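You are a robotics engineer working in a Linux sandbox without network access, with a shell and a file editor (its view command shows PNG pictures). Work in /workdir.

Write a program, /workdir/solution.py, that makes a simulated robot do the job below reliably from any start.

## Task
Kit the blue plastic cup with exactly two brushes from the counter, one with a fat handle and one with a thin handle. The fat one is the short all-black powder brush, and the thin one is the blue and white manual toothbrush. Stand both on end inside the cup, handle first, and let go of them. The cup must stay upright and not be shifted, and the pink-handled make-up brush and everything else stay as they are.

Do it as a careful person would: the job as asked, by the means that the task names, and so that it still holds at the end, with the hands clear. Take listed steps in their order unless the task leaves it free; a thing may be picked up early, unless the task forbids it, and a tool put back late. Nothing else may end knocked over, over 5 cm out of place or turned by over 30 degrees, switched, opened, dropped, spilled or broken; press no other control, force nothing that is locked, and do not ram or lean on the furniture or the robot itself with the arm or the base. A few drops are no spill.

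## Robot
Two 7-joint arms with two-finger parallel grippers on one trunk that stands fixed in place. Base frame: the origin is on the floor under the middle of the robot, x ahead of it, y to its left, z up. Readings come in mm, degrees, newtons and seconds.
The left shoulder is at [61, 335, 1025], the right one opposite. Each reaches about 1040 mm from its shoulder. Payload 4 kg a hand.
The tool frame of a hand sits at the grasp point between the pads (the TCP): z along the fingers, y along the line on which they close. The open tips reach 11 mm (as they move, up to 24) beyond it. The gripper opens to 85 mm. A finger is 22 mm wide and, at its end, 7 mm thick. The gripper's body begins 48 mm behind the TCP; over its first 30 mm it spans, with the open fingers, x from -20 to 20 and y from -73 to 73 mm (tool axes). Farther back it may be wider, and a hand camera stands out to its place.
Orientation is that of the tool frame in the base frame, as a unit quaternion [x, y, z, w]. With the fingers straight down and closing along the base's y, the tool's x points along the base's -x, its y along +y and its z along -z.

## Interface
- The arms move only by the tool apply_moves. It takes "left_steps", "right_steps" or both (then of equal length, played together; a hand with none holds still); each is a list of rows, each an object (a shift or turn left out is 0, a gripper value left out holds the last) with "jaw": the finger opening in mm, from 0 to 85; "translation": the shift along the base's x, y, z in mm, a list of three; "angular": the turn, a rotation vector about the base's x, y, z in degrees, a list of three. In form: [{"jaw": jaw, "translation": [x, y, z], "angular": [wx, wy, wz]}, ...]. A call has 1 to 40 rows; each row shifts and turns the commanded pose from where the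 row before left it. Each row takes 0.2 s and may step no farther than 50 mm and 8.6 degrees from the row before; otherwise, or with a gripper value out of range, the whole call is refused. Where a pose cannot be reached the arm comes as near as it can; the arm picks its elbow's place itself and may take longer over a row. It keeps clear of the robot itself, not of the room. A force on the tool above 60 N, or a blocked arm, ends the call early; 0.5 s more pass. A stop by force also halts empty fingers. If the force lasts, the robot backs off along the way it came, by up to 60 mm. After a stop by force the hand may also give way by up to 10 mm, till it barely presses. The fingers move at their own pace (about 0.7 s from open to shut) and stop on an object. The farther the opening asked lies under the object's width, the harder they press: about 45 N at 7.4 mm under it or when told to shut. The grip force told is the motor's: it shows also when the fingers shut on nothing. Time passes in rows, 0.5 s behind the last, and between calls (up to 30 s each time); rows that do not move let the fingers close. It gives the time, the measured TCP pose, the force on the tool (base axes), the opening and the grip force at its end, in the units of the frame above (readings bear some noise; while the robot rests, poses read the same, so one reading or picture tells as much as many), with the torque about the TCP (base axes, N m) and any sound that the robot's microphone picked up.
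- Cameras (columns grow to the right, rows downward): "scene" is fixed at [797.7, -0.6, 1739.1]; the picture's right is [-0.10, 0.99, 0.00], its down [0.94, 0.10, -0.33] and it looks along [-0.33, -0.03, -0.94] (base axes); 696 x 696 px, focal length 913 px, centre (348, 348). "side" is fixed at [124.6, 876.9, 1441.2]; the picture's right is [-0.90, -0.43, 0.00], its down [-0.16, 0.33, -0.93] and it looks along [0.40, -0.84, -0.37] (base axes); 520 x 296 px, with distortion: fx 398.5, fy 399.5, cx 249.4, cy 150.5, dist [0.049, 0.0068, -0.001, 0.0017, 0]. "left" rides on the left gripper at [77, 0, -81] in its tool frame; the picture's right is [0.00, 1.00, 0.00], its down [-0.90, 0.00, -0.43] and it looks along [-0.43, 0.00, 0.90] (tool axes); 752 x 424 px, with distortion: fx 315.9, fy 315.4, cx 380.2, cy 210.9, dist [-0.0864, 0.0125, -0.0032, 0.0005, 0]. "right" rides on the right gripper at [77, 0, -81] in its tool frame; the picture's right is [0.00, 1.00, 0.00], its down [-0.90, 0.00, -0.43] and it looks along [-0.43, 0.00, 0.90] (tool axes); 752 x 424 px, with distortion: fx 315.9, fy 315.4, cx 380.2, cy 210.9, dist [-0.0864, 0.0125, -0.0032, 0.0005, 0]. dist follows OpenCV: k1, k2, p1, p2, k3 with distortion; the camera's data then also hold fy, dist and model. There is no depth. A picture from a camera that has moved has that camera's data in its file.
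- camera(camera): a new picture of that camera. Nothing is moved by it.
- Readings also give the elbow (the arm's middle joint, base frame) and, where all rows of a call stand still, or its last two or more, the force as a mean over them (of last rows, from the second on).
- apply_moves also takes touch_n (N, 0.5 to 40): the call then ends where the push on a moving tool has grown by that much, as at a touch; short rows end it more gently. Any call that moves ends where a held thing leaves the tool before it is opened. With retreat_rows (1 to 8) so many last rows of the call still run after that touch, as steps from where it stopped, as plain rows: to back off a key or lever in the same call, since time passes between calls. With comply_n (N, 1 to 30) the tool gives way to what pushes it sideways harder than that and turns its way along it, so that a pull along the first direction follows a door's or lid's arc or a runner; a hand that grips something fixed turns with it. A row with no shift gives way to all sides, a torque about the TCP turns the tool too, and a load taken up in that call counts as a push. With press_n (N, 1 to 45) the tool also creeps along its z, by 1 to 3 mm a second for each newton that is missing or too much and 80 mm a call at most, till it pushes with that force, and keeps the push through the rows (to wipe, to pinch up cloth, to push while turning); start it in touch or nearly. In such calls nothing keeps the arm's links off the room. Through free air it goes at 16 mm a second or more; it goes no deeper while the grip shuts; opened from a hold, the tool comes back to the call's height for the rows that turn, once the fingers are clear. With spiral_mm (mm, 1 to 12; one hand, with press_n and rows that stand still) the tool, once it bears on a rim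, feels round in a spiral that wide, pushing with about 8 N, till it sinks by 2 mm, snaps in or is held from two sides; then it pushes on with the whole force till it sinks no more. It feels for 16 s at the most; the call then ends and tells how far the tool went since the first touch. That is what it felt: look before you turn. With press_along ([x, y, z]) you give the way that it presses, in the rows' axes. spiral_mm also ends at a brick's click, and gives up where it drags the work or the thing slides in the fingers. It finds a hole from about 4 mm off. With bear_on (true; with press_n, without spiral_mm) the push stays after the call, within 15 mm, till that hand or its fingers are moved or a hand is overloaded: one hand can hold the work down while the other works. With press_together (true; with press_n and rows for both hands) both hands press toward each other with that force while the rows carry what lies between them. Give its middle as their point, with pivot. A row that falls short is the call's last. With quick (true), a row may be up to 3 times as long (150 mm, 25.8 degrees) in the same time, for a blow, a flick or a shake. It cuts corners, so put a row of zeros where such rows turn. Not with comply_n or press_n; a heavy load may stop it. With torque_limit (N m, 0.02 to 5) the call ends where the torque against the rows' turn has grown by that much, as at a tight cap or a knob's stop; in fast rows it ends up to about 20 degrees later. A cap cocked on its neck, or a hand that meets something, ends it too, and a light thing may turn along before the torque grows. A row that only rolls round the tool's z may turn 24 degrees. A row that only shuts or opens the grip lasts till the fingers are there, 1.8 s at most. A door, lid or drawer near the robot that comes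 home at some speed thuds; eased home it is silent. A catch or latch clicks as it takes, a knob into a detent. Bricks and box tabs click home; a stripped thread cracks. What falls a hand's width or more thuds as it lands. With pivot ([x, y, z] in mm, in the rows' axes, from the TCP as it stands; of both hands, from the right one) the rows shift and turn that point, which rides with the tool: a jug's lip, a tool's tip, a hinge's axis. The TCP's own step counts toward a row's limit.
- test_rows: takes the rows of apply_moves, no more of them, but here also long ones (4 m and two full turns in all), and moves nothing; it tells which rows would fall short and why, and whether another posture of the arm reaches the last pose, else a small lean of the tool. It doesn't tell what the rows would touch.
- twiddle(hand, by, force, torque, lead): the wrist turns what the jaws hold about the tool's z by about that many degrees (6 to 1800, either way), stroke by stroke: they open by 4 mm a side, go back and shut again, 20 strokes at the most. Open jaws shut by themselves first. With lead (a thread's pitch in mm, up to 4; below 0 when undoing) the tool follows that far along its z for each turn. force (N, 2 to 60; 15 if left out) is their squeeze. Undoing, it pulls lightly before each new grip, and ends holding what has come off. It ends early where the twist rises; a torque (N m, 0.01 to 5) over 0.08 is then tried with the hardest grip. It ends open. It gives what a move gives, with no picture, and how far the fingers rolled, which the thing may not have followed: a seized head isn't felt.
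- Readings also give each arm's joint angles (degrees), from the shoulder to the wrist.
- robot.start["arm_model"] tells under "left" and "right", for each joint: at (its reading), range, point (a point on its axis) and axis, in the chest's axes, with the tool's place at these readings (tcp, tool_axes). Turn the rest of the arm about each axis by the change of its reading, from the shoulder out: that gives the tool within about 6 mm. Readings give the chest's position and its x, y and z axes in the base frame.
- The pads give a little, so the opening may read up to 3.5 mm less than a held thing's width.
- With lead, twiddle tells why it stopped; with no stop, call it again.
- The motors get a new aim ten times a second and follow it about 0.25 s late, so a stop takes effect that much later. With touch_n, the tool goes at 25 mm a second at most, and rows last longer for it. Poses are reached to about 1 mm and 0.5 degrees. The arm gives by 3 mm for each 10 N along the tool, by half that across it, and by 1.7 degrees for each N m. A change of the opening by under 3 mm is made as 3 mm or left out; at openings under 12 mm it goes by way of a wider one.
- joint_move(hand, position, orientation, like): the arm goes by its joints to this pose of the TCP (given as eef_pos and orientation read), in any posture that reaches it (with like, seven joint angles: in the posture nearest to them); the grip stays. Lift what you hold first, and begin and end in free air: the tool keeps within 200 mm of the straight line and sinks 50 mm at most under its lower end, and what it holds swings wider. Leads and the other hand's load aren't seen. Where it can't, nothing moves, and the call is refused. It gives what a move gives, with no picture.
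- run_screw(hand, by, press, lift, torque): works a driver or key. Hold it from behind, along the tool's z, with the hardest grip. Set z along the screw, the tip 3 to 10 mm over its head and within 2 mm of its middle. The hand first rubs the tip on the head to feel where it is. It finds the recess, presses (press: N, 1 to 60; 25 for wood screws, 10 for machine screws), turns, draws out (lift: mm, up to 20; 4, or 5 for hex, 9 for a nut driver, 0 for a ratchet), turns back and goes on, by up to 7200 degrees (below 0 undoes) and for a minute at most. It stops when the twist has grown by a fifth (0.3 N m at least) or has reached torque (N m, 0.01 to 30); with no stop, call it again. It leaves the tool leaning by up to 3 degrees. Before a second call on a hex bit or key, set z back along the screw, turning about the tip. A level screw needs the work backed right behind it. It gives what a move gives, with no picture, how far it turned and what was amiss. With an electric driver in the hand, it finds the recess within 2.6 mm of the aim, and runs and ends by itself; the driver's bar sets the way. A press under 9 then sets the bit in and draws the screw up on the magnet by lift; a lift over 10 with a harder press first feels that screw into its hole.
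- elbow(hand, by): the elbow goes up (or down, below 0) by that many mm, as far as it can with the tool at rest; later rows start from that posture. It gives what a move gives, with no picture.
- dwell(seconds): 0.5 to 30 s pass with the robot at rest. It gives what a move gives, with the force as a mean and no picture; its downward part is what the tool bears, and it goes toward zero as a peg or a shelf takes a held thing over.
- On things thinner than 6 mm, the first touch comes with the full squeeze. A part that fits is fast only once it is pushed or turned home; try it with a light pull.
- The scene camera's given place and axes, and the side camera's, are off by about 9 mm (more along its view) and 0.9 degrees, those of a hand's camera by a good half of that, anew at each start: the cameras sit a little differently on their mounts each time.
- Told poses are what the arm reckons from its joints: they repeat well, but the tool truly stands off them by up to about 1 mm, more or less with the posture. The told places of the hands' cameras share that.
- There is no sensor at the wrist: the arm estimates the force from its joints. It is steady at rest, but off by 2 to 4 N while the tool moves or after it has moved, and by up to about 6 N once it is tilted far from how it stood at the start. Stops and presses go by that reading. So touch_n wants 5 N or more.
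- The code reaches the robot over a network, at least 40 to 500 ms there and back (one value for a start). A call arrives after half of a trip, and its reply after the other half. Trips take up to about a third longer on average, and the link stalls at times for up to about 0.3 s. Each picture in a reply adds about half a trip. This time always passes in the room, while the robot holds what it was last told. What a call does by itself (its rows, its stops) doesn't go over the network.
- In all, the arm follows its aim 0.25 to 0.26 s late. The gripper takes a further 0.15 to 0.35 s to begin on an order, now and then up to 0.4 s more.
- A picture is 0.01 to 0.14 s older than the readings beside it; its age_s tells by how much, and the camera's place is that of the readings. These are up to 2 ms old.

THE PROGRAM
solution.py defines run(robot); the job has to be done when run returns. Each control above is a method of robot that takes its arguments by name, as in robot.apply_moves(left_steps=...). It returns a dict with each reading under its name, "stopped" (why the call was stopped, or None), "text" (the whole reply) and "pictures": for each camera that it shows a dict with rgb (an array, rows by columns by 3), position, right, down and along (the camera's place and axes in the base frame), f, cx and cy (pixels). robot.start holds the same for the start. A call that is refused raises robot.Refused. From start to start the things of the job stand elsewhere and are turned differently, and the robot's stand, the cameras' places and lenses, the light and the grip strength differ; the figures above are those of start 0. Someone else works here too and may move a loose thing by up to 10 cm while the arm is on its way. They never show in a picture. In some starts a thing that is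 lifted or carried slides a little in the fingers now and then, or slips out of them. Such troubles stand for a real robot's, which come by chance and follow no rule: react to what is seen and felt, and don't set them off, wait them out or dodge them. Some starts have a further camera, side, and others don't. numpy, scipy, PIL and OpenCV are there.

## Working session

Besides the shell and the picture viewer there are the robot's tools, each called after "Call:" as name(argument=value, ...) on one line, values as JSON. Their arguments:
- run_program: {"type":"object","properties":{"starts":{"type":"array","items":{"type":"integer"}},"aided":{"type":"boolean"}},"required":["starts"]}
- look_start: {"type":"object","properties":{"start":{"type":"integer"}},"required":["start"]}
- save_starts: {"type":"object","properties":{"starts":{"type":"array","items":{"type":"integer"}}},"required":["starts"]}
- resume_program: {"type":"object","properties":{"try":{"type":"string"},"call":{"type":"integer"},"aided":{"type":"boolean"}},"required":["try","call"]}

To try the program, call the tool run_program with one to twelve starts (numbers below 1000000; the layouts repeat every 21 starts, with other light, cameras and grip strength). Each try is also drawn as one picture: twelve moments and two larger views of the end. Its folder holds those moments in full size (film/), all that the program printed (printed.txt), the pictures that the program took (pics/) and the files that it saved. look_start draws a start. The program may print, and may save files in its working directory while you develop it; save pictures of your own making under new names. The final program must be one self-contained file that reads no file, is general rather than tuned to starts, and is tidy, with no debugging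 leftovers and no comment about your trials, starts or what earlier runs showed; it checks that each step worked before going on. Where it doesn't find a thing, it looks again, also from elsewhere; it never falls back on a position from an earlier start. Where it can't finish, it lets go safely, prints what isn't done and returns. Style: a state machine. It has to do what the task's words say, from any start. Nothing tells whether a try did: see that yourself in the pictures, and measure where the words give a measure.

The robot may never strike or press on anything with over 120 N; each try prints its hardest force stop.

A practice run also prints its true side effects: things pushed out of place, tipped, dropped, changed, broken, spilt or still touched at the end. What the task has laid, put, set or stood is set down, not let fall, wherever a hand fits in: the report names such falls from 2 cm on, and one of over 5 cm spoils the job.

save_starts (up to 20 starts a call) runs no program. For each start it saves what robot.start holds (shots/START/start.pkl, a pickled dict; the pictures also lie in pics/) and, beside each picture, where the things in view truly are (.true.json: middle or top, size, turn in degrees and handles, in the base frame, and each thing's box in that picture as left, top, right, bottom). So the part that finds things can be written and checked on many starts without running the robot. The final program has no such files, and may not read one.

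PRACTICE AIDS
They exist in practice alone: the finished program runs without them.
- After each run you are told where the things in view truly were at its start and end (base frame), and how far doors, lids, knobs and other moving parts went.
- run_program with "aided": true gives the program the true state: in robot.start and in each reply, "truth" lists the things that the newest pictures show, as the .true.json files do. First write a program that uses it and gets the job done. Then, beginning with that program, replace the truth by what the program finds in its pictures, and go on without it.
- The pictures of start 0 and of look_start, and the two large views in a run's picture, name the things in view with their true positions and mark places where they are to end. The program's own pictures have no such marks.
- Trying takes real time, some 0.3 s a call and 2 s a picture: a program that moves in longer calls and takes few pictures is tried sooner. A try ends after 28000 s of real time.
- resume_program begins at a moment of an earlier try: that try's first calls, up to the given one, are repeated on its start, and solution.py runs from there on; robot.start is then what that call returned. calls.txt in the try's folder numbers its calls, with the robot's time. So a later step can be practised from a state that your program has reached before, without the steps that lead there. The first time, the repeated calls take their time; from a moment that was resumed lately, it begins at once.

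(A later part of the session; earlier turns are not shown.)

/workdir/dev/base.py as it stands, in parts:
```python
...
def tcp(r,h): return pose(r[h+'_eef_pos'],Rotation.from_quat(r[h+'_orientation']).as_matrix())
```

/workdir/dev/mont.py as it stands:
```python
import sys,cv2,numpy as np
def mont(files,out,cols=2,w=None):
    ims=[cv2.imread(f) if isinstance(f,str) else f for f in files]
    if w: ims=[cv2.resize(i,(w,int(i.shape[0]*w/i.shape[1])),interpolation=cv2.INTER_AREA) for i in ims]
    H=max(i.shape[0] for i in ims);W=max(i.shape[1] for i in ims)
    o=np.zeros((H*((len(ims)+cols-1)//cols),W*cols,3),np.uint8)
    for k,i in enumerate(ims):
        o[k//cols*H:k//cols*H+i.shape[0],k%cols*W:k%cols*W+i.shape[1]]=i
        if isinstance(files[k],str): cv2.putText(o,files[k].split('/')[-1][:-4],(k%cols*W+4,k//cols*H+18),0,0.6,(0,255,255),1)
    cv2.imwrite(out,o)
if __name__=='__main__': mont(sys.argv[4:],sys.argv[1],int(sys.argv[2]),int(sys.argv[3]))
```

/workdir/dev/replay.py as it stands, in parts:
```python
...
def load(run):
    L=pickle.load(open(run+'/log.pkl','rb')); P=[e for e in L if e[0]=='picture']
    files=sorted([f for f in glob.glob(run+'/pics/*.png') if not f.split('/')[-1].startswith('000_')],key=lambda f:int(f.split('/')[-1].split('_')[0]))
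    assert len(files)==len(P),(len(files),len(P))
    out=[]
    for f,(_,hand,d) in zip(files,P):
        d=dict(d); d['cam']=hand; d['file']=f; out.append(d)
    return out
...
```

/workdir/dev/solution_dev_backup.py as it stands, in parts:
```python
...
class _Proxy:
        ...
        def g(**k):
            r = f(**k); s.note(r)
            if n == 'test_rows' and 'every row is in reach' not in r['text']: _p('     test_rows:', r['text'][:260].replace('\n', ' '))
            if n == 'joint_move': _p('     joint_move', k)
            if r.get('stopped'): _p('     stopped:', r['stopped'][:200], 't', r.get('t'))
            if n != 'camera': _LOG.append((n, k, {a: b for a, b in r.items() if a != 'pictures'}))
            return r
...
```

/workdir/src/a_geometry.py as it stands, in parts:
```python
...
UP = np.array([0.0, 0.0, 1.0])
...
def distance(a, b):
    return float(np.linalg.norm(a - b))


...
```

Call:
run_program(starts=[300,301,302,303,304,305,306,307,308,309,310,311])

```text
start 300: the program ran to its end; ended at 217 s after 107 calls; force stops 0; side effects: none; picture: runs/024_start300/film.png
truly, at the start (base frame, mm): toothbrush middle [747.0, 93.0, 866.0], turned -11.0 degrees; beaker top [856.0, -104.0, 864.0], turned 15.0 degrees; powder brush middle [714.0, -120.0, 872.0], turned -91.0 degrees; makeup brush middle [725.0, -28.0, 876.0], turned 0.0 degrees
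truly, at the end (base frame, mm): toothbrush middle [874.0, -112.0, 940.0], turned -42.0 degrees; beaker top [856.0, -105.0, 864.0], turned 15.0 degrees; powder brush middle [867.0, -95.0, 927.0], turned 121.0 degrees; yellow sponge middle [950.0, -480.0, 873.0]; rinsing jug middle [1047.0, -629.0, 925.0], turned -145.0 degrees; lid middle [1050.0, -470.0, 908.0], turned -90.0 degrees; clay mask jar middle [1050.0, -470.0, 885.0], turned -90.0 degrees
truly, parts that move: top vanity drawer slides from 0 (shut) to 575 (open) mm: 0 at the start, 0 to 0 on the way, 0 at the end; dryer switch slides from 0 (shut) to 16 (open) mm: -0 at the start, -0 to -0 on the way, -0 at the end; toothbrush button slides from 0 (shut) to 2 (open) mm: -0 at the start, -0 to -0 on the way, -0 at the end
The powder brush stands in the cup.
The toothbrush stands in the cup.

start 301: the program ran to its end; ended at 227 s after 104 calls; force stops 0; side effects: none; picture: runs/024_start301/film.png
truly, at the start (base frame, mm): toothbrush middle [697.0, 143.0, 866.0], turned -11.0 degrees; beaker top [779.0, 145.0, 864.0], turned 146.0 degrees; powder brush middle [664.0, -70.0, 872.0], turned -91.0 degrees
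truly, at the end (base frame, mm): toothbrush middle [799.0, 163.0, 943.0], turned -45.0 degrees; beaker top [779.0, 145.0, 864.0], turned 146.0 degrees; powder brush middle [781.0, 137.0, 925.0], turned 64.0 degrees; yellow sponge middle [900.0, -430.0, 873.0]; rinsing jug middle [997.0, -579.0, 925.0], turned -145.0 degrees; lid middle [1000.0, -420.0, 908.0], turned -90.0 degrees; clay mask jar middle [1000.0, -420.0, 885.0], turned -90.0 degrees
truly, parts that move: top vanity drawer slides from 0 (shut) to 575 (open) mm: 0 at the start, 0 to 0 on the way, 0 at the end; dryer switch slides from 0 (shut) to 16 (open) mm: -0 at the start, -0 to -0 on the way, -0 at the end
The powder brush stands in the cup.
The toothbrush stands in the cup.

start 302: the program ran to its end; ended at 235 s after 104 calls; force stops 0; side effects: none; picture: runs/024_start302/film.png
truly, at the start (base frame, mm): toothbrush middle [697.0, 93.0, 866.0], turned -11.0 degrees; beaker top [610.0, 62.0, 864.0], turned -118.0 degrees; powder brush middle [664.0, -120.0, 872.0], turned -91.0 degrees; plastic cup middle [610.0, 62.0, 910.0], turned -118.0 degrees; makeup brush middle [675.0, -28.0, 876.0], turned 0.0 degrees
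truly, at the end (base frame, mm): toothbrush middle [617.0, 42.0, 940.0], turned -101.0 degrees; beaker top [610.0, 62.0, 864.0], turned -118.0 degrees; powder brush middle [618.0, 69.0, 926.0], turned 138.0 degrees; yellow sponge middle [900.0, -480.0, 873.0]; rinsing jug middle [997.0, -629.0, 925.0], turned -145.0 degrees; lid middle [1000.0, -470.0, 908.0], turned -90.0 degrees; clay mask jar middle [1000.0, -470.0, 885.0], turned -90.0 degrees; hairbrush middle [916.0, -250.0, 880.0], turned -82.0 degrees
truly, parts that move: top vanity drawer slides from 0 (shut) to 575 (open) mm: 0 at the start, 0 to 0 on the way, 0 at the end; second vanity drawer slides from 0 (shut) to 575 (open) mm: 0 at the start, 0 to 0 on the way, 0 at the end; dryer switch slides from 0 (shut) to 16 (open) mm: -0 at the start, -0 to -0 on the way, -0 at the end
The powder brush stands in the cup.
The toothbrush stands in the cup.

start 303: the program ran to its end; ended at 219 s after 102 calls; force stops 0; side effects: none; picture: runs/024_start303/film.png
truly, at the start (base frame, mm): toothbrush middle [697.0, 93.0, 866.0], turned -11.0 degrees; beaker top [630.0, 56.0, 864.0], turned -83.0 degrees; powder brush middle [664.0, -120.0, 872.0], turned -91.0 degrees; plastic cup middle [630.0, 56.0, 910.0], turned -83.0 degrees; makeup brush middle [675.0, -28.0, 876.0], turned 0.0 degrees
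truly, at the end (base frame, mm): toothbrush middle [625.0, 38.0, 942.0], turned -59.0 degrees; beaker top [630.0, 56.0, 864.0], turned -82.0 degrees; powder brush middle [639.0, 60.0, 926.0], turned 137.0 degrees; yellow sponge middle [900.0, -480.0, 873.0]; rinsing jug middle [997.0, -629.0, 925.0], turned -145.0 degrees; lid middle [1000.0, -470.0, 908.0], turned -90.0 degrees; clay mask jar middle [1000.0, -470.0, 885.0], turned -90.0 degrees; hairbrush middle [916.0, -250.0, 880.0], turned -82.0 degrees
truly, parts that move: top vanity drawer slides from 0 (shut) to 575 (open) mm: 0 at the start, 0 to 0 on the way, 0 at the end; second vanity drawer slides from 0 (shut) to 575 (open) mm: 0 at the start, 0 to 0 on the way, 0 at the end; dryer switch slides from 0 (shut) to 16 (open) mm: -0 at the start, -0 to -0 on the way, -0 at the end
The powder brush stands in the cup.
The toothbrush stands in the cup.

start 304: the program ran to its end; ended at 503 s after 249 calls; force stops 0; side effects: blusher brush was pushed out of place; picture: runs/024_start304/film.png
truly, at the start (base frame, mm): toothbrush middle [697.0, 93.0, 866.0], turned -11.0 degrees; beaker top [812.0, -114.0, 864.0], turned -177.0 degrees; powder brush middle [664.0, -120.0, 872.0], turned -91.0 degrees; makeup brush middle [675.0, -28.0, 876.0], turned 0.0 degrees
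truly, at the end (base frame, mm): toothbrush middle [827.0, -130.0, 941.0], turned 170.0 degrees; beaker top [812.0, -114.0, 864.0], turned -177.0 degrees; powder brush middle [818.0, -109.0, 925.0], turned 70.0 degrees; yellow sponge middle [900.0, -480.0, 873.0]; rinsing jug middle [997.0, -629.0, 925.0], turned -145.0 degrees; lid middle [1000.0, -470.0, 908.0], turned -90.0 degrees; clay mask jar middle [1000.0, -470.0, 885.0], turned -90.0 degrees; hairbrush middle [916.0, -250.0, 880.0], turned -82.0 degrees
truly, parts that move: top vanity drawer slides from 0 (shut) to 575 (open) mm: 0 at the start, 0 to 0 on the way, 0 at the end; second vanity drawer slides from 0 (shut) to 575 (open) mm: 0 at the start, 0 to 0 on the way, 0 at the end; dryer switch slides from 0 (shut) to 16 (open) mm: -0 at the start, -0 to -0 on the way, -0 at the end; toothbrush button slides from 0 (shut) to 2 (open) mm: -0 at the start, -0 to -0 on the way, -0 at the end
Setback in CARRY: stopped in row 6 (left hand): the held thing left the tool; the commanded pose is now the measured one
Setback in CARRY: stopped in row 11 (left hand): the held thing left the tool; the commanded pose is now the measured one
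Setback in CARRY: stopped in row 8 (left hand): the held thing left the tool; the commanded pose is now the measured one
Setback in CARRY: stopped in row 6 (left hand): the held thing left the tool; the commanded pose is now the measured one
Setback in CARRY: stopped in row 25 (left hand): the held thing left the tool; the commanded pose is now the measured one
The powder brush stands in the cup.
The toothbrush stands in the cup.

start 305: the program ran to its end; ended at 200 s after 100 calls; force stops 0; side effects: none; picture: runs/024_start305/film.png
truly, at the start (base frame, mm): toothbrush middle [697.0, 43.0, 866.0], turned -11.0 degrees; beaker top [771.0, 63.0, 864.0], turned 48.0 degrees; powder brush middle [664.0, -170.0, 872.0], turned -91.0 degrees; makeup brush middle [675.0, -78.0, 876.0], turned 0.0 degrees; plastic cup middle [771.0, 63.0, 910.0], turned 48.0 degrees
truly, at the end (base frame, mm): toothbrush middle [764.0, 46.0, 942.0], turned -43.0 degrees; beaker top [771.0, 63.0, 864.0], turned 48.0 degrees; powder brush middle [782.0, 64.0, 927.0], turned 112.0 degrees; yellow sponge middle [900.0, -529.0, 873.0]; lid middle [1000.0, -520.0, 908.0], turned -90.0 degrees; rinsing jug middle [997.0, -679.0, 925.0], turned -145.0 degrees; clay mask jar middle [1000.0, -520.0, 885.0], turned -90.0 degrees; hairbrush middle [916.0, -300.0, 880.0], turned -82.0 degrees
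truly, parts that move: top vanity drawer slides from 0 (shut) to 575 (open) mm: 0 at the start, 0 to 0 on the way, 0 at the end; dryer switch slides from 0 (shut) to 16 (open) mm: -0 at the start, -0 to -0 on the way, -0 at the end
The powder brush stands in the cup.
The toothbrush stands in the cup.

start 306: the program ran to its end; ended at 257 s after 103 calls; force stops 0; side effects: none; picture: runs/024_start306/film.png
truly, at the start (base frame, mm): toothbrush middle [697.0, 43.0, 866.0], turned -11.0 degrees; beaker top [792.0, 80.0, 864.0], turned -48.0 degrees; powder brush middle [664.0, -170.0, 872.0], turned -91.0 degrees; makeup brush middle [675.0, -78.0, 876.0], turned 0.0 degrees; plastic cup middle [792.0, 80.0, 910.0], turned -48.0 degrees
truly, at the end (base frame, mm): toothbrush middle [799.0, 62.0, 940.0], turned -72.0 degrees; beaker top [792.0, 80.0, 864.0], turned -48.0 degrees; powder brush middle [801.0, 90.0, 927.0], turned 125.0 degrees; yellow sponge middle [900.0, -529.0, 873.0]; lid middle [1000.0, -520.0, 908.0], turned -90.0 degrees; rinsing jug middle [997.0, -679.0, 925.0], turned -145.0 degrees; clay mask jar middle [1000.0, -520.0, 885.0], turned -90.0 degrees; hairbrush middle [916.0, -300.0, 880.0], turned -82.0 degrees
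truly, parts that move: top vanity drawer slides from 0 (shut) to 575 (open) mm: 0 at the start, 0 to 0 on the way, 0 at the end; dryer switch slides from 0 (shut) to 16 (open) mm: -0 at the start, -0 to -0 on the way, -0 at the end
The powder brush stands in the cup.
The toothbrush stands in the cup.

start 307: the program ran to its end; ended at 360 s after 176 calls; force stops 0; side effects: none; picture: runs/024_start307/film.png
truly, at the start (base frame, mm): toothbrush middle [697.0, 93.0, 866.0], turned -11.0 degrees; beaker top [774.0, -205.0, 864.0], turned -81.0 degrees; powder brush middle [664.0, -120.0, 872.0], turned -91.0 degrees; makeup brush middle [675.0, -28.0, 876.0], turned 0.0 degrees
truly, at the end (base frame, mm): toothbrush middle [761.0, -216.0, 942.0], turned -76.0 degrees; beaker top [774.0, -205.0, 864.0], turned -81.0 degrees; powder brush middle [782.0, -207.0, 925.0], turned 120.0 degrees; yellow sponge middle [900.0, -480.0, 873.0]; rinsing jug middle [997.0, -629.0, 925.0], turned -145.0 degrees; lid middle [1000.0, -470.0, 908.0], turned -90.0 degrees; clay mask jar middle [1000.0, -470.0, 885.0], turned -90.0 degrees; plastic cup middle [774.0, -205.0, 910.0], turned -81.0 degrees; hairbrush middle [916.0, -250.0, 880.0], turned -82.0 degrees
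truly, parts that move: top vanity drawer slides from 0 (shut) to 575 (open) mm: 0 at the start, 0 to 0 on the way, 0 at the end; toothbrush button slides from 0 (shut) to 2 (open) mm: -0 at the start, -0 to -0 on the way, -0 at the end; dryer switch slides from 0 (shut) to 16 (open) mm: -0 at the start, -0 to -0 on the way, -0 at the end
Setback in TAKE: stopped in row 6 (left hand): the held thing left the tool; the commanded pose is now the measured one
Setback in CARRY: stopped in row 16 (left hand): the held thing left the tool; the commanded pose is now the measured one
The powder brush stands in the cup.
The toothbrush stands in the cup.

start 308: the program ran to its end; ended at 236 s after 104 calls; force stops 0; side effects: none; picture: runs/024_start308/film.png
truly, at the start (base frame, mm): toothbrush middle [697.0, 93.0, 866.0], turned -11.0 degrees; beaker top [768.0, 60.0, 864.0], turned -113.0 degrees; powder brush middle [664.0, -120.0, 872.0], turned -91.0 degrees; makeup brush middle [675.0, -28.0, 876.0], turned 0.0 degrees; plastic cup middle [768.0, 60.0, 910.0], turned -113.0 degrees
truly, at the end (base frame, mm): toothbrush middle [787.0, 47.0, 939.0], turned -94.0 degrees; beaker top [768.0, 60.0, 864.0], turned -113.0 degrees; powder brush middle [774.0, 67.0, 925.0], turned 85.0 degrees; yellow sponge middle [900.0, -480.0, 873.0]; rinsing jug middle [997.0, -629.0, 925.0], turned -145.0 degrees; lid middle [1000.0, -470.0, 908.0], turned -90.0 degrees; clay mask jar middle [1000.0, -470.0, 885.0], turned -90.0 degrees; hairbrush middle [916.0, -250.0, 880.0], turned -82.0 degrees
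truly, parts that move: top vanity drawer slides from 0 (shut) to 575 (open) mm: 0 at the start, 0 to 0 on the way, 0 at the end; second vanity drawer slides from 0 (shut) to 575 (open) mm: 0 at the start, 0 to 0 on the way, 0 at the end; dryer switch slides from 0 (shut) to 16 (open) mm: -0 at the start, -0 to -0 on the way, -0 at the end
The powder brush stands in the cup.
The toothbrush stands in the cup.

start 309: the program ran to its end; ended at 224 s after 109 calls; force stops 0; side effects: none; picture: runs/024_start309/film.png
truly, at the start (base frame, mm): toothbrush middle [697.0, 93.0, 866.0], turned -11.0 degrees; beaker top [610.0, 45.0, 864.0], turned 69.0 degrees; powder brush middle [664.0, -120.0, 872.0], turned -91.0 degrees; plastic cup middle [610.0, 45.0, 910.0], turned 69.0 degrees
truly, at the end (base frame, mm): toothbrush middle [632.0, 51.0, 939.0], turned -36.0 degrees; beaker top [611.0, 45.0, 864.0], turned 69.0 degrees; powder brush middle [611.0, 55.0, 925.0], turned 124.0 degrees; yellow sponge middle [900.0, -479.0, 873.0]; rinsing jug middle [997.0, -629.0, 925.0], turned -145.0 degrees; lid middle [1000.0, -470.0, 908.0], turned -90.0 degrees; clay mask jar middle [1000.0, -470.0, 885.0], turned -90.0 degrees; hairbrush middle [916.0, -250.0, 880.0], turned -82.0 degrees
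truly, parts that move: top vanity drawer slides from 0 (shut) to 575 (open) mm: 0 at the start, 0 to 0 on the way, 0 at the end; second vanity drawer slides from 0 (shut) to 575 (open) mm: 0 at the start, 0 to 0 on the way, 0 at the end; dryer switch slides from 0 (shut) to 16 (open) mm: -0 at the start, -0 to -0 on the way, -0 at the end
The powder brush stands in the cup.
The toothbrush stands in the cup.

start 310: the program ran to its end; ended at 199 s after 100 calls; force stops 0; side effects: none; picture: runs/024_start310/film.png
truly, at the start (base frame, mm): toothbrush middle [747.0, 93.0, 866.0], turned -11.0 degrees; beaker top [861.0, -135.0, 864.0], turned -93.0 degrees; powder brush middle [714.0, -120.0, 872.0], turned -91.0 degrees
truly, at the end (base frame, mm): toothbrush middle [853.0, -151.0, 942.0], turned -60.0 degrees; beaker top [861.0, -135.0, 864.0], turned -93.0 degrees; powder brush middle [872.0, -135.0, 926.0], turned 90.0 degrees; yellow sponge middle [950.0, -480.0, 873.0]; rinsing jug middle [1047.0, -629.0, 925.0], turned -145.0 degrees; lid middle [1050.0, -470.0, 908.0], turned -90.0 degrees; clay mask jar middle [1050.0, -470.0, 885.0], turned -90.0 degrees
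truly, parts that move: top vanity drawer slides from 0 (shut) to 575 (open) mm: 0 at the start, 0 to 0 on the way, 0 at the end; second vanity drawer slides from 0 (shut) to 575 (open) mm: 0 at the start, 0 to 0 on the way, 0 at the end; dryer switch slides from 0 (shut) to 16 (open) mm: -0 at the start, -0 to -0 on the way, -0 at the end; toothbrush button slides from 0 (shut) to 2 (open) mm: -0 at the start, -0 to -0 on the way, -0 at the end
The powder brush stands in the cup.
The toothbrush stands in the cup.

start 311: the program ran to its end; ended at 246 s after 127 calls; force stops 0; side effects: none; picture: runs/024_start311/film.png
truly, at the start (base frame, mm): toothbrush middle [697.0, 143.0, 866.0], turned -11.0 degrees; beaker top [808.0, -144.0, 864.0], turned -99.0 degrees; powder brush middle [664.0, -70.0, 872.0], turned -91.0 degrees; makeup brush middle [675.0, 22.0, 876.0], turned 0.0 degrees
truly, at the end (base frame, mm): toothbrush middle [790.0, -161.0, 940.0], turned 135.0 degrees; beaker top [808.0, -144.0, 864.0], turned -99.0 degrees; powder brush middle [816.0, -144.0, 925.0], turned 121.0 degrees; yellow sponge middle [900.0, -430.0, 873.0]; rinsing jug middle [997.0, -579.0, 925.0], turned -145.0 degrees; lid middle [1000.0, -420.0, 908.0], turned -90.0 degrees; clay mask jar middle [1000.0, -420.0, 885.0], turned -90.0 degrees
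truly, parts that move: top vanity drawer slides from 0 (shut) to 575 (open) mm: 0 at the start, 0 to 0 on the way, 0 at the end; dryer switch slides from 0 (shut) to 16 (open) mm: -0 at the start, -0 to -0 on the way, -0 at the end; toothbrush button slides from 0 (shut) to 2 (open) mm: -0 at the start, -0 to -0 on the way, -0 at the end
Setback in CARRY: stopped in row 4 (left hand): the held thing left the tool; the commanded pose is now the measured one
The powder brush stands in the cup.
The toothbrush stands in the cup.
```

View /workdir/runs/024_start304/film.png

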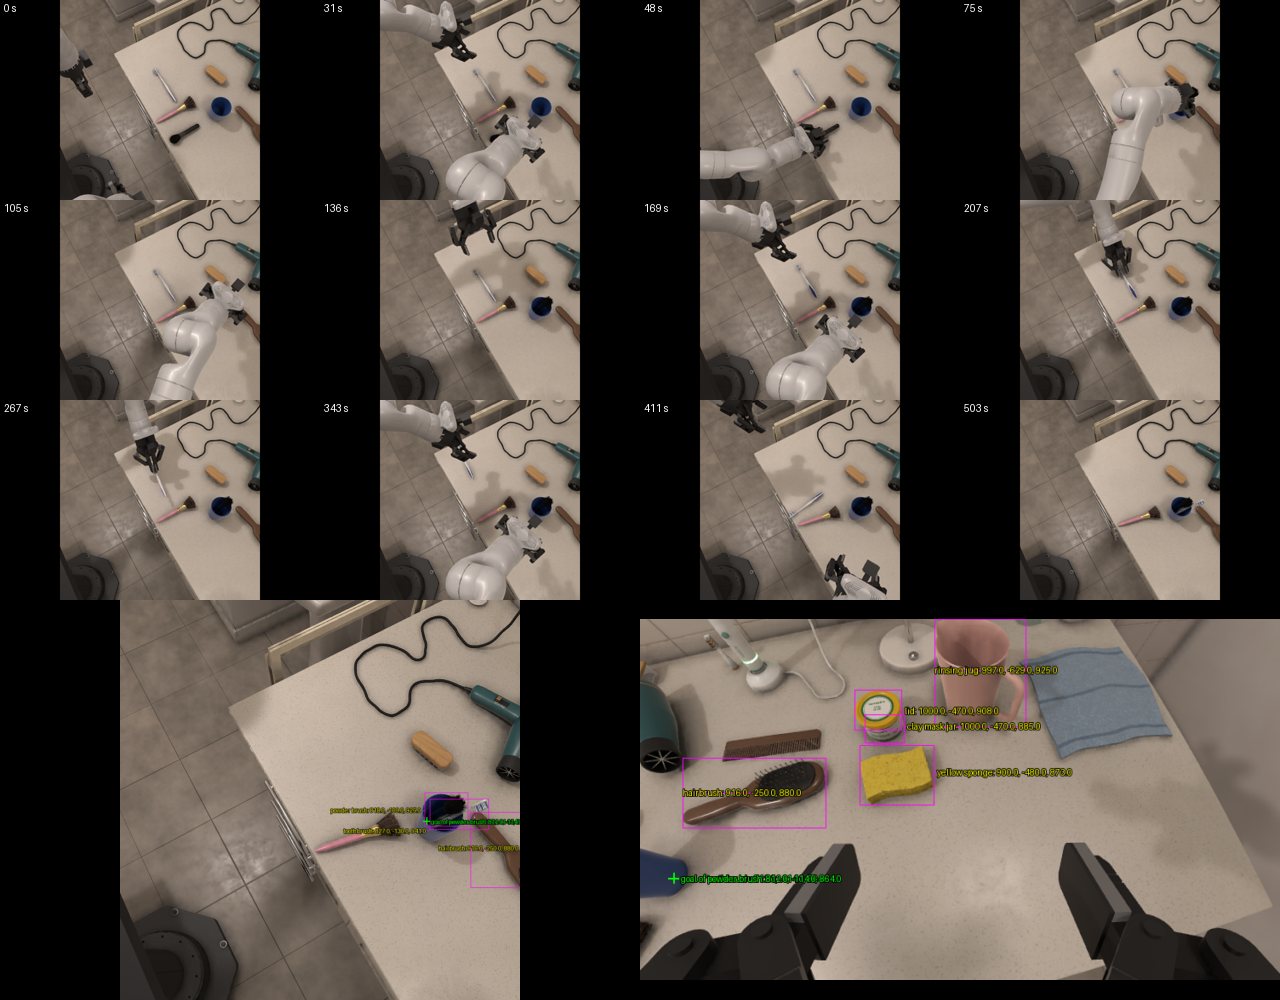

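```bash
cd /workdir && cat runs/024_start304/calls.txt | cut -c1-150 | sed -n '55,250p' | grep -v test_rows | head -170; ls runs/024_start304/pics | grep png | tr '\n' ' '
```

```text
55 94.6 s apply_moves
56 94.7 s camera
57 94.9 s camera
59 99.1 s apply_moves
61 104.6 s apply_moves
62 104.7 s camera
64 109.3 s apply_moves
66 112.7 s apply_moves
67 112.8 s camera
68 113.0 s camera
70 132.4 s apply_moves
73 135.9 s apply_moves
74 136.0 s camera
75 141.3 s apply_moves
76 143.6 s apply_moves
77 143.7 s camera
78 146.5 s apply_moves
79 149.9 s apply_moves
80 150.9 s apply_moves
81 151.0 s camera
82 152.3 s apply_moves
83 153.7 s apply_moves
84 155.6 s apply_moves
86 159.3 s apply_moves
87 160.3 s apply_moves
89 163.6 s apply_moves
90 165.4 s apply_moves
92 168.8 s apply_moves
93 168.9 s camera
94 169.1 s camera
96 187.2 s apply_moves
99 190.7 s apply_moves
100 190.8 s camera
101 195.9 s apply_moves
102 198.1 s apply_moves
103 198.2 s camera
104 201.3 s apply_moves
105 204.8 s apply_moves
106 205.8 s apply_moves
107 205.9 s camera
108 207.2 s apply_moves
109 208.8 s apply_moves
110 210.7 s apply_moves
112 215.3 s apply_moves
113 216.3 s apply_moves
115 219.3 s apply_moves
116 220.9 s apply_moves
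118 224.2 s apply_moves
119 224.3 s camera
120 224.6 s camera
122 242.7 s apply_moves
125 246.4 s apply_moves
126 246.5 s camera
127 251.3 s apply_moves
128 253.6 s apply_moves
129 253.7 s camera
130 256.6 s apply_moves
131 260.1 s apply_moves
132 261.1 s apply_moves
133 261.2 s camera
134 262.5 s apply_moves
135 263.8 s apply_moves
136 265.6 s apply_moves
138 269.6 s apply_moves
139 270.6 s apply_moves
141 274.2 s apply_moves
142 276.0 s apply_moves
144 279.3 s apply_moves
145 279.4 s camera
146 279.7 s camera
148 294.8 s apply_moves
151 298.5 s apply_moves
152 298.6 s camera
153 303.2 s apply_moves
154 305.4 s apply_moves
155 305.6 s camera
156 308.6 s apply_moves
157 312.0 s apply_moves
158 313.0 s apply_moves
159 313.1 s camera
160 314.4 s apply_moves
161 315.6 s apply_moves
162 317.5 s apply_moves
164 321.1 s apply_moves
165 322.1 s apply_moves
167 325.6 s apply_moves
168 327.3 s apply_moves
170 330.6 s apply_moves
171 330.8 s camera
172 331.0 s camera
174 346.4 s apply_moves
177 350.0 s apply_moves
178 350.1 s camera
179 354.5 s apply_moves
180 356.7 s apply_moves
181 356.8 s camera
182 359.8 s apply_moves
183 363.2 s apply_moves
184 364.2 s apply_moves
185 364.3 s camera
186 365.6 s apply_moves
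187 367.1 s apply_moves
188 368.9 s apply_moves
190 376.5 s apply_moves
191 377.5 s apply_moves
193 380.9 s apply_moves
194 382.7 s apply_moves
196 386.0 s apply_moves
197 386.1 s camera
198 386.4 s camera
200 393.1 s apply_moves
202 395.2 s apply_moves
203 395.4 s camera
204 395.6 s camera
206 413.4 s apply_moves
209 416.6 s apply_moves
210 416.7 s camera
211 421.2 s apply_moves
212 423.4 s apply_moves
213 423.5 s camera
214 426.0 s apply_moves
215 429.4 s apply_moves
216 430.4 s apply_moves
217 430.5 s camera
218 431.8 s apply_moves
219 433.2 s apply_moves
220 435.0 s apply_moves
222 444.6 s apply_moves
224 448.5 s apply_moves
225 448.6 s camera
226 448.8 s camera
228 456.4 s apply_moves
229 456.5 s camera
230 456.7 s camera
232 463.8 s apply_moves
233 467.8 s apply_moves
234 467.9 s camera
235 468.2 s camera
236 475.9 s apply_moves
237 477.2 s apply_moves
238 479.4 s apply_moves
239 480.8 s apply_moves
240 482.6 s apply_moves
241 482.7 s camera
242 482.9 s camera
244 487.0 s apply_moves
246 492.5 s apply_moves
247 492.6 s camera
249 502.9 s apply_moves
000_left.png 000_right.png 000_scene.png 000_side.png 005_left.png 007_left.png 012_right.png 014_right.png 015_left.png 016_right.png 025_right.png 029_right.png 034_right.png 044_left.png 045_right.png 055_left.png 056_right.png 061_left.png 062_right.png 070_left.png 071_right.png 077_right.png 083_left.png 084_right.png 092_left.png 096_left.png 100_left.png 114_left.png 116_right.png 123_left.png 127_left.png 131_left.png 145_left.png 146_right.png 153_left.png 157_left.png 161_left.png 174_left.png 175_right.png 182_left.png 185_left.png 190_left.png 203_left.png 204_right.png 211_left.png 214_left.png 219_left.png 232_left.png 233_right.png 238_left.png 239_right.png 246_right.png 249_right.png 253_right.png 262_left.png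 263_right.png 267_left.png 268_right.png 272_left.png 273_right.png 280_left.png 281_right.png 286_right.png 
```

```bash
cd /workdir && python3 - <<'EOF'
import cv2,numpy as np
R='runs/024_start304/pics/'
rows=[]
for a,b in (('015_left','016_right'),('203_left','204_right'),('232_left','233_right')):
    rows.append(np.hstack([cv2.imread(R+a+'.png'),cv2.imread(R+b+'.png')]))
cv2.imwrite('view/s304.png',np.vstack(rows))
EOF
ls runs/024_start304/film; for r in runs/02[1-4]_*; do n=$(grep -c 'held thing left' $r/printed.txt); [ $n -gt 0 ] && echo "$r $(grep 'held thing left' $r/printed.txt | sed -e 's/Setback in //' -e 's/: stopped in row//' -e 's/ hand.*//' | tr '\n' ';')"; done
```

```text
00_0s.png
01_31s.png
02_48s.png
03_75s.png
04_105s.png
05_136s.png
06_169s.png
07_207s.png
08_267s.png
09_343s.png
10_411s.png
11_503s.png
runs/022_start212 TAKE 6 (left;CARRY 5 (left;
runs/022_start223 CARRY 4 (left;CARRY 5 (left;TAKE 6 (left;
runs/023_start226 CARRY 7 (left;TAKE 5 (left;
runs/024_start304 CARRY 6 (left;CARRY 11 (left;CARRY 8 (left;CARRY 6 (left;CARRY 25 (left;
runs/024_start307 TAKE 6 (left;CARRY 16 (left;
runs/024_start311 CARRY 4 (left;
```

View /workdir/view/s304.png

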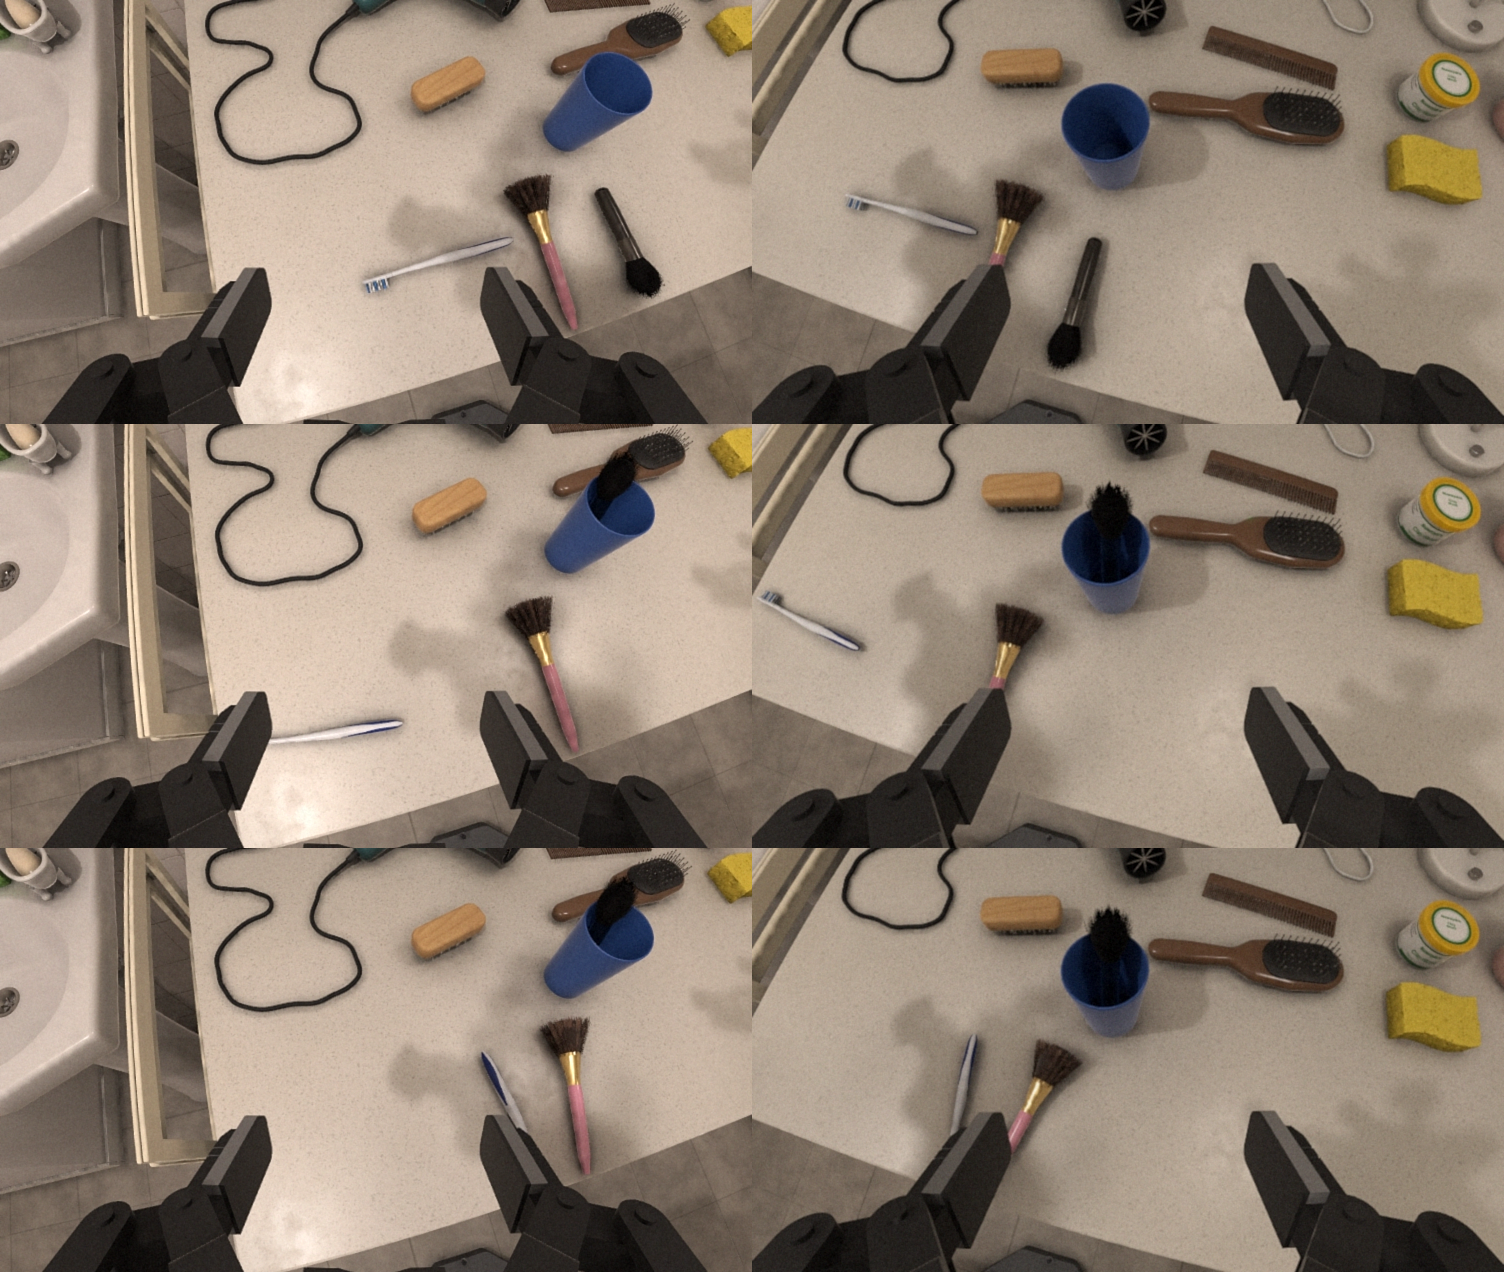

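```bash
cd /workdir && ls runs | wc -l; ls runs/*/log.pkl | wc -l; cat > dev/t33.py <<'EOF'
exec(open('/workdir/dev/base.py').read())
import os
n=0;ns=0
for run in sorted(glob.glob('runs/*')):
    f=run+'/log.pkl'
    if not os.path.exists(f): continue
    try: L=pickle.load(open(f,'rb'))
    except Exception as e: continue
    if not L or len(L[0])!=3: continue
    n+=1; out=[]; shut=None
    for name,k,r in L:
        if name!='apply_moves': continue
        h='left' if 'left_steps' in k else 'right'
        rows=k[h+'_steps']
        if rows[0].get('jaw')==0: shut=(tcp(r,h),r[h+'_finger_gap'],r[h+'_grip_force'])
        if r.get('stopped') and 'left the tool' in r['stopped'] and shut:
            T=tcp(r,h); g=shut[0][:3,:3].T@UP; now=T[:3,:3].T@UP
            out.append(f"gap {shut[1]:.0f} F{shut[2]:.0f} up {T[2,3]-shut[0][2,3]:.0f} across {distance(T[:2,3],shut[0][:2,3]):.0f} tilted {np.degrees(np.arccos(np.clip(g@now,-1,1))):.0f}")
    if out: ns+=1; print(run[5:],' | '.join(out))
print(n,ns)
EOF
python3 dev/t33.py
```

```text
120
103
012_start116 gap 6 F28 up 55 across 0 tilted 0 | gap 6 F30 up 51 across 0 tilted 0
012_start117 gap 6 F38 up 53 across 0 tilted 0 | gap 6 F38 up 137 across 0 tilted 0
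012_start119 gap 6 F32 up 55 across 1 tilted 0
014_start122 gap 6 F21 up 182 across 1 tilted 0 | gap 6 F21 up 56 across 1 tilted 0 | gap 6 F21 up 162 across 0 tilted 0 | gap 6 F22 up 168 across 1 tilted 0
014_start125 gap 6 F28 up 255 across 56 tilted 0
014_start136 gap 6 F41 up 146 across 0 tilted 0
014_start139 gap 6 F22 up 149 across 1 tilted 0
014_start144 gap 6 F30 up 55 across 0 tilted 0
019_start122 gap 6 F22 up 55 across 0 tilted 0
019_start128 gap 6 F28 up 146 across 38 tilted 0
019_start129 gap 6 F34 up 49 across 0 tilted 0
019_start131 gap 6 F42 up 143 across 6 tilted 0 | gap 6 F42 up 188 across 32 tilted 0 | gap 6 F42 up 54 across 1 tilted 0
019_start133 gap 6 F22 up 55 across 1 tilted 0
020_start202 gap 6 F32 up 157 across 29 tilted 0 | gap 6 F32 up 170 across 0 tilted 0
020_start207 gap 10 F35 up 193 across 242 tilted 7 | gap 12 F35 up 55 across 1 tilted 0
022_start212 gap 6 F30 up 55 across 1 tilted 0 | gap 6 F30 up 158 across 1 tilted 0
022_start223 gap 6 F25 up 145 across 1 tilted 0 | gap 6 F24 up 168 across 1 tilted 0 | gap 6 F24 up 55 across 0 tilted 0
023_start226 gap 6 F23 up 218 across 38 tilted 0 | gap 6 F23 up 53 across 0 tilted 0
84 18
```

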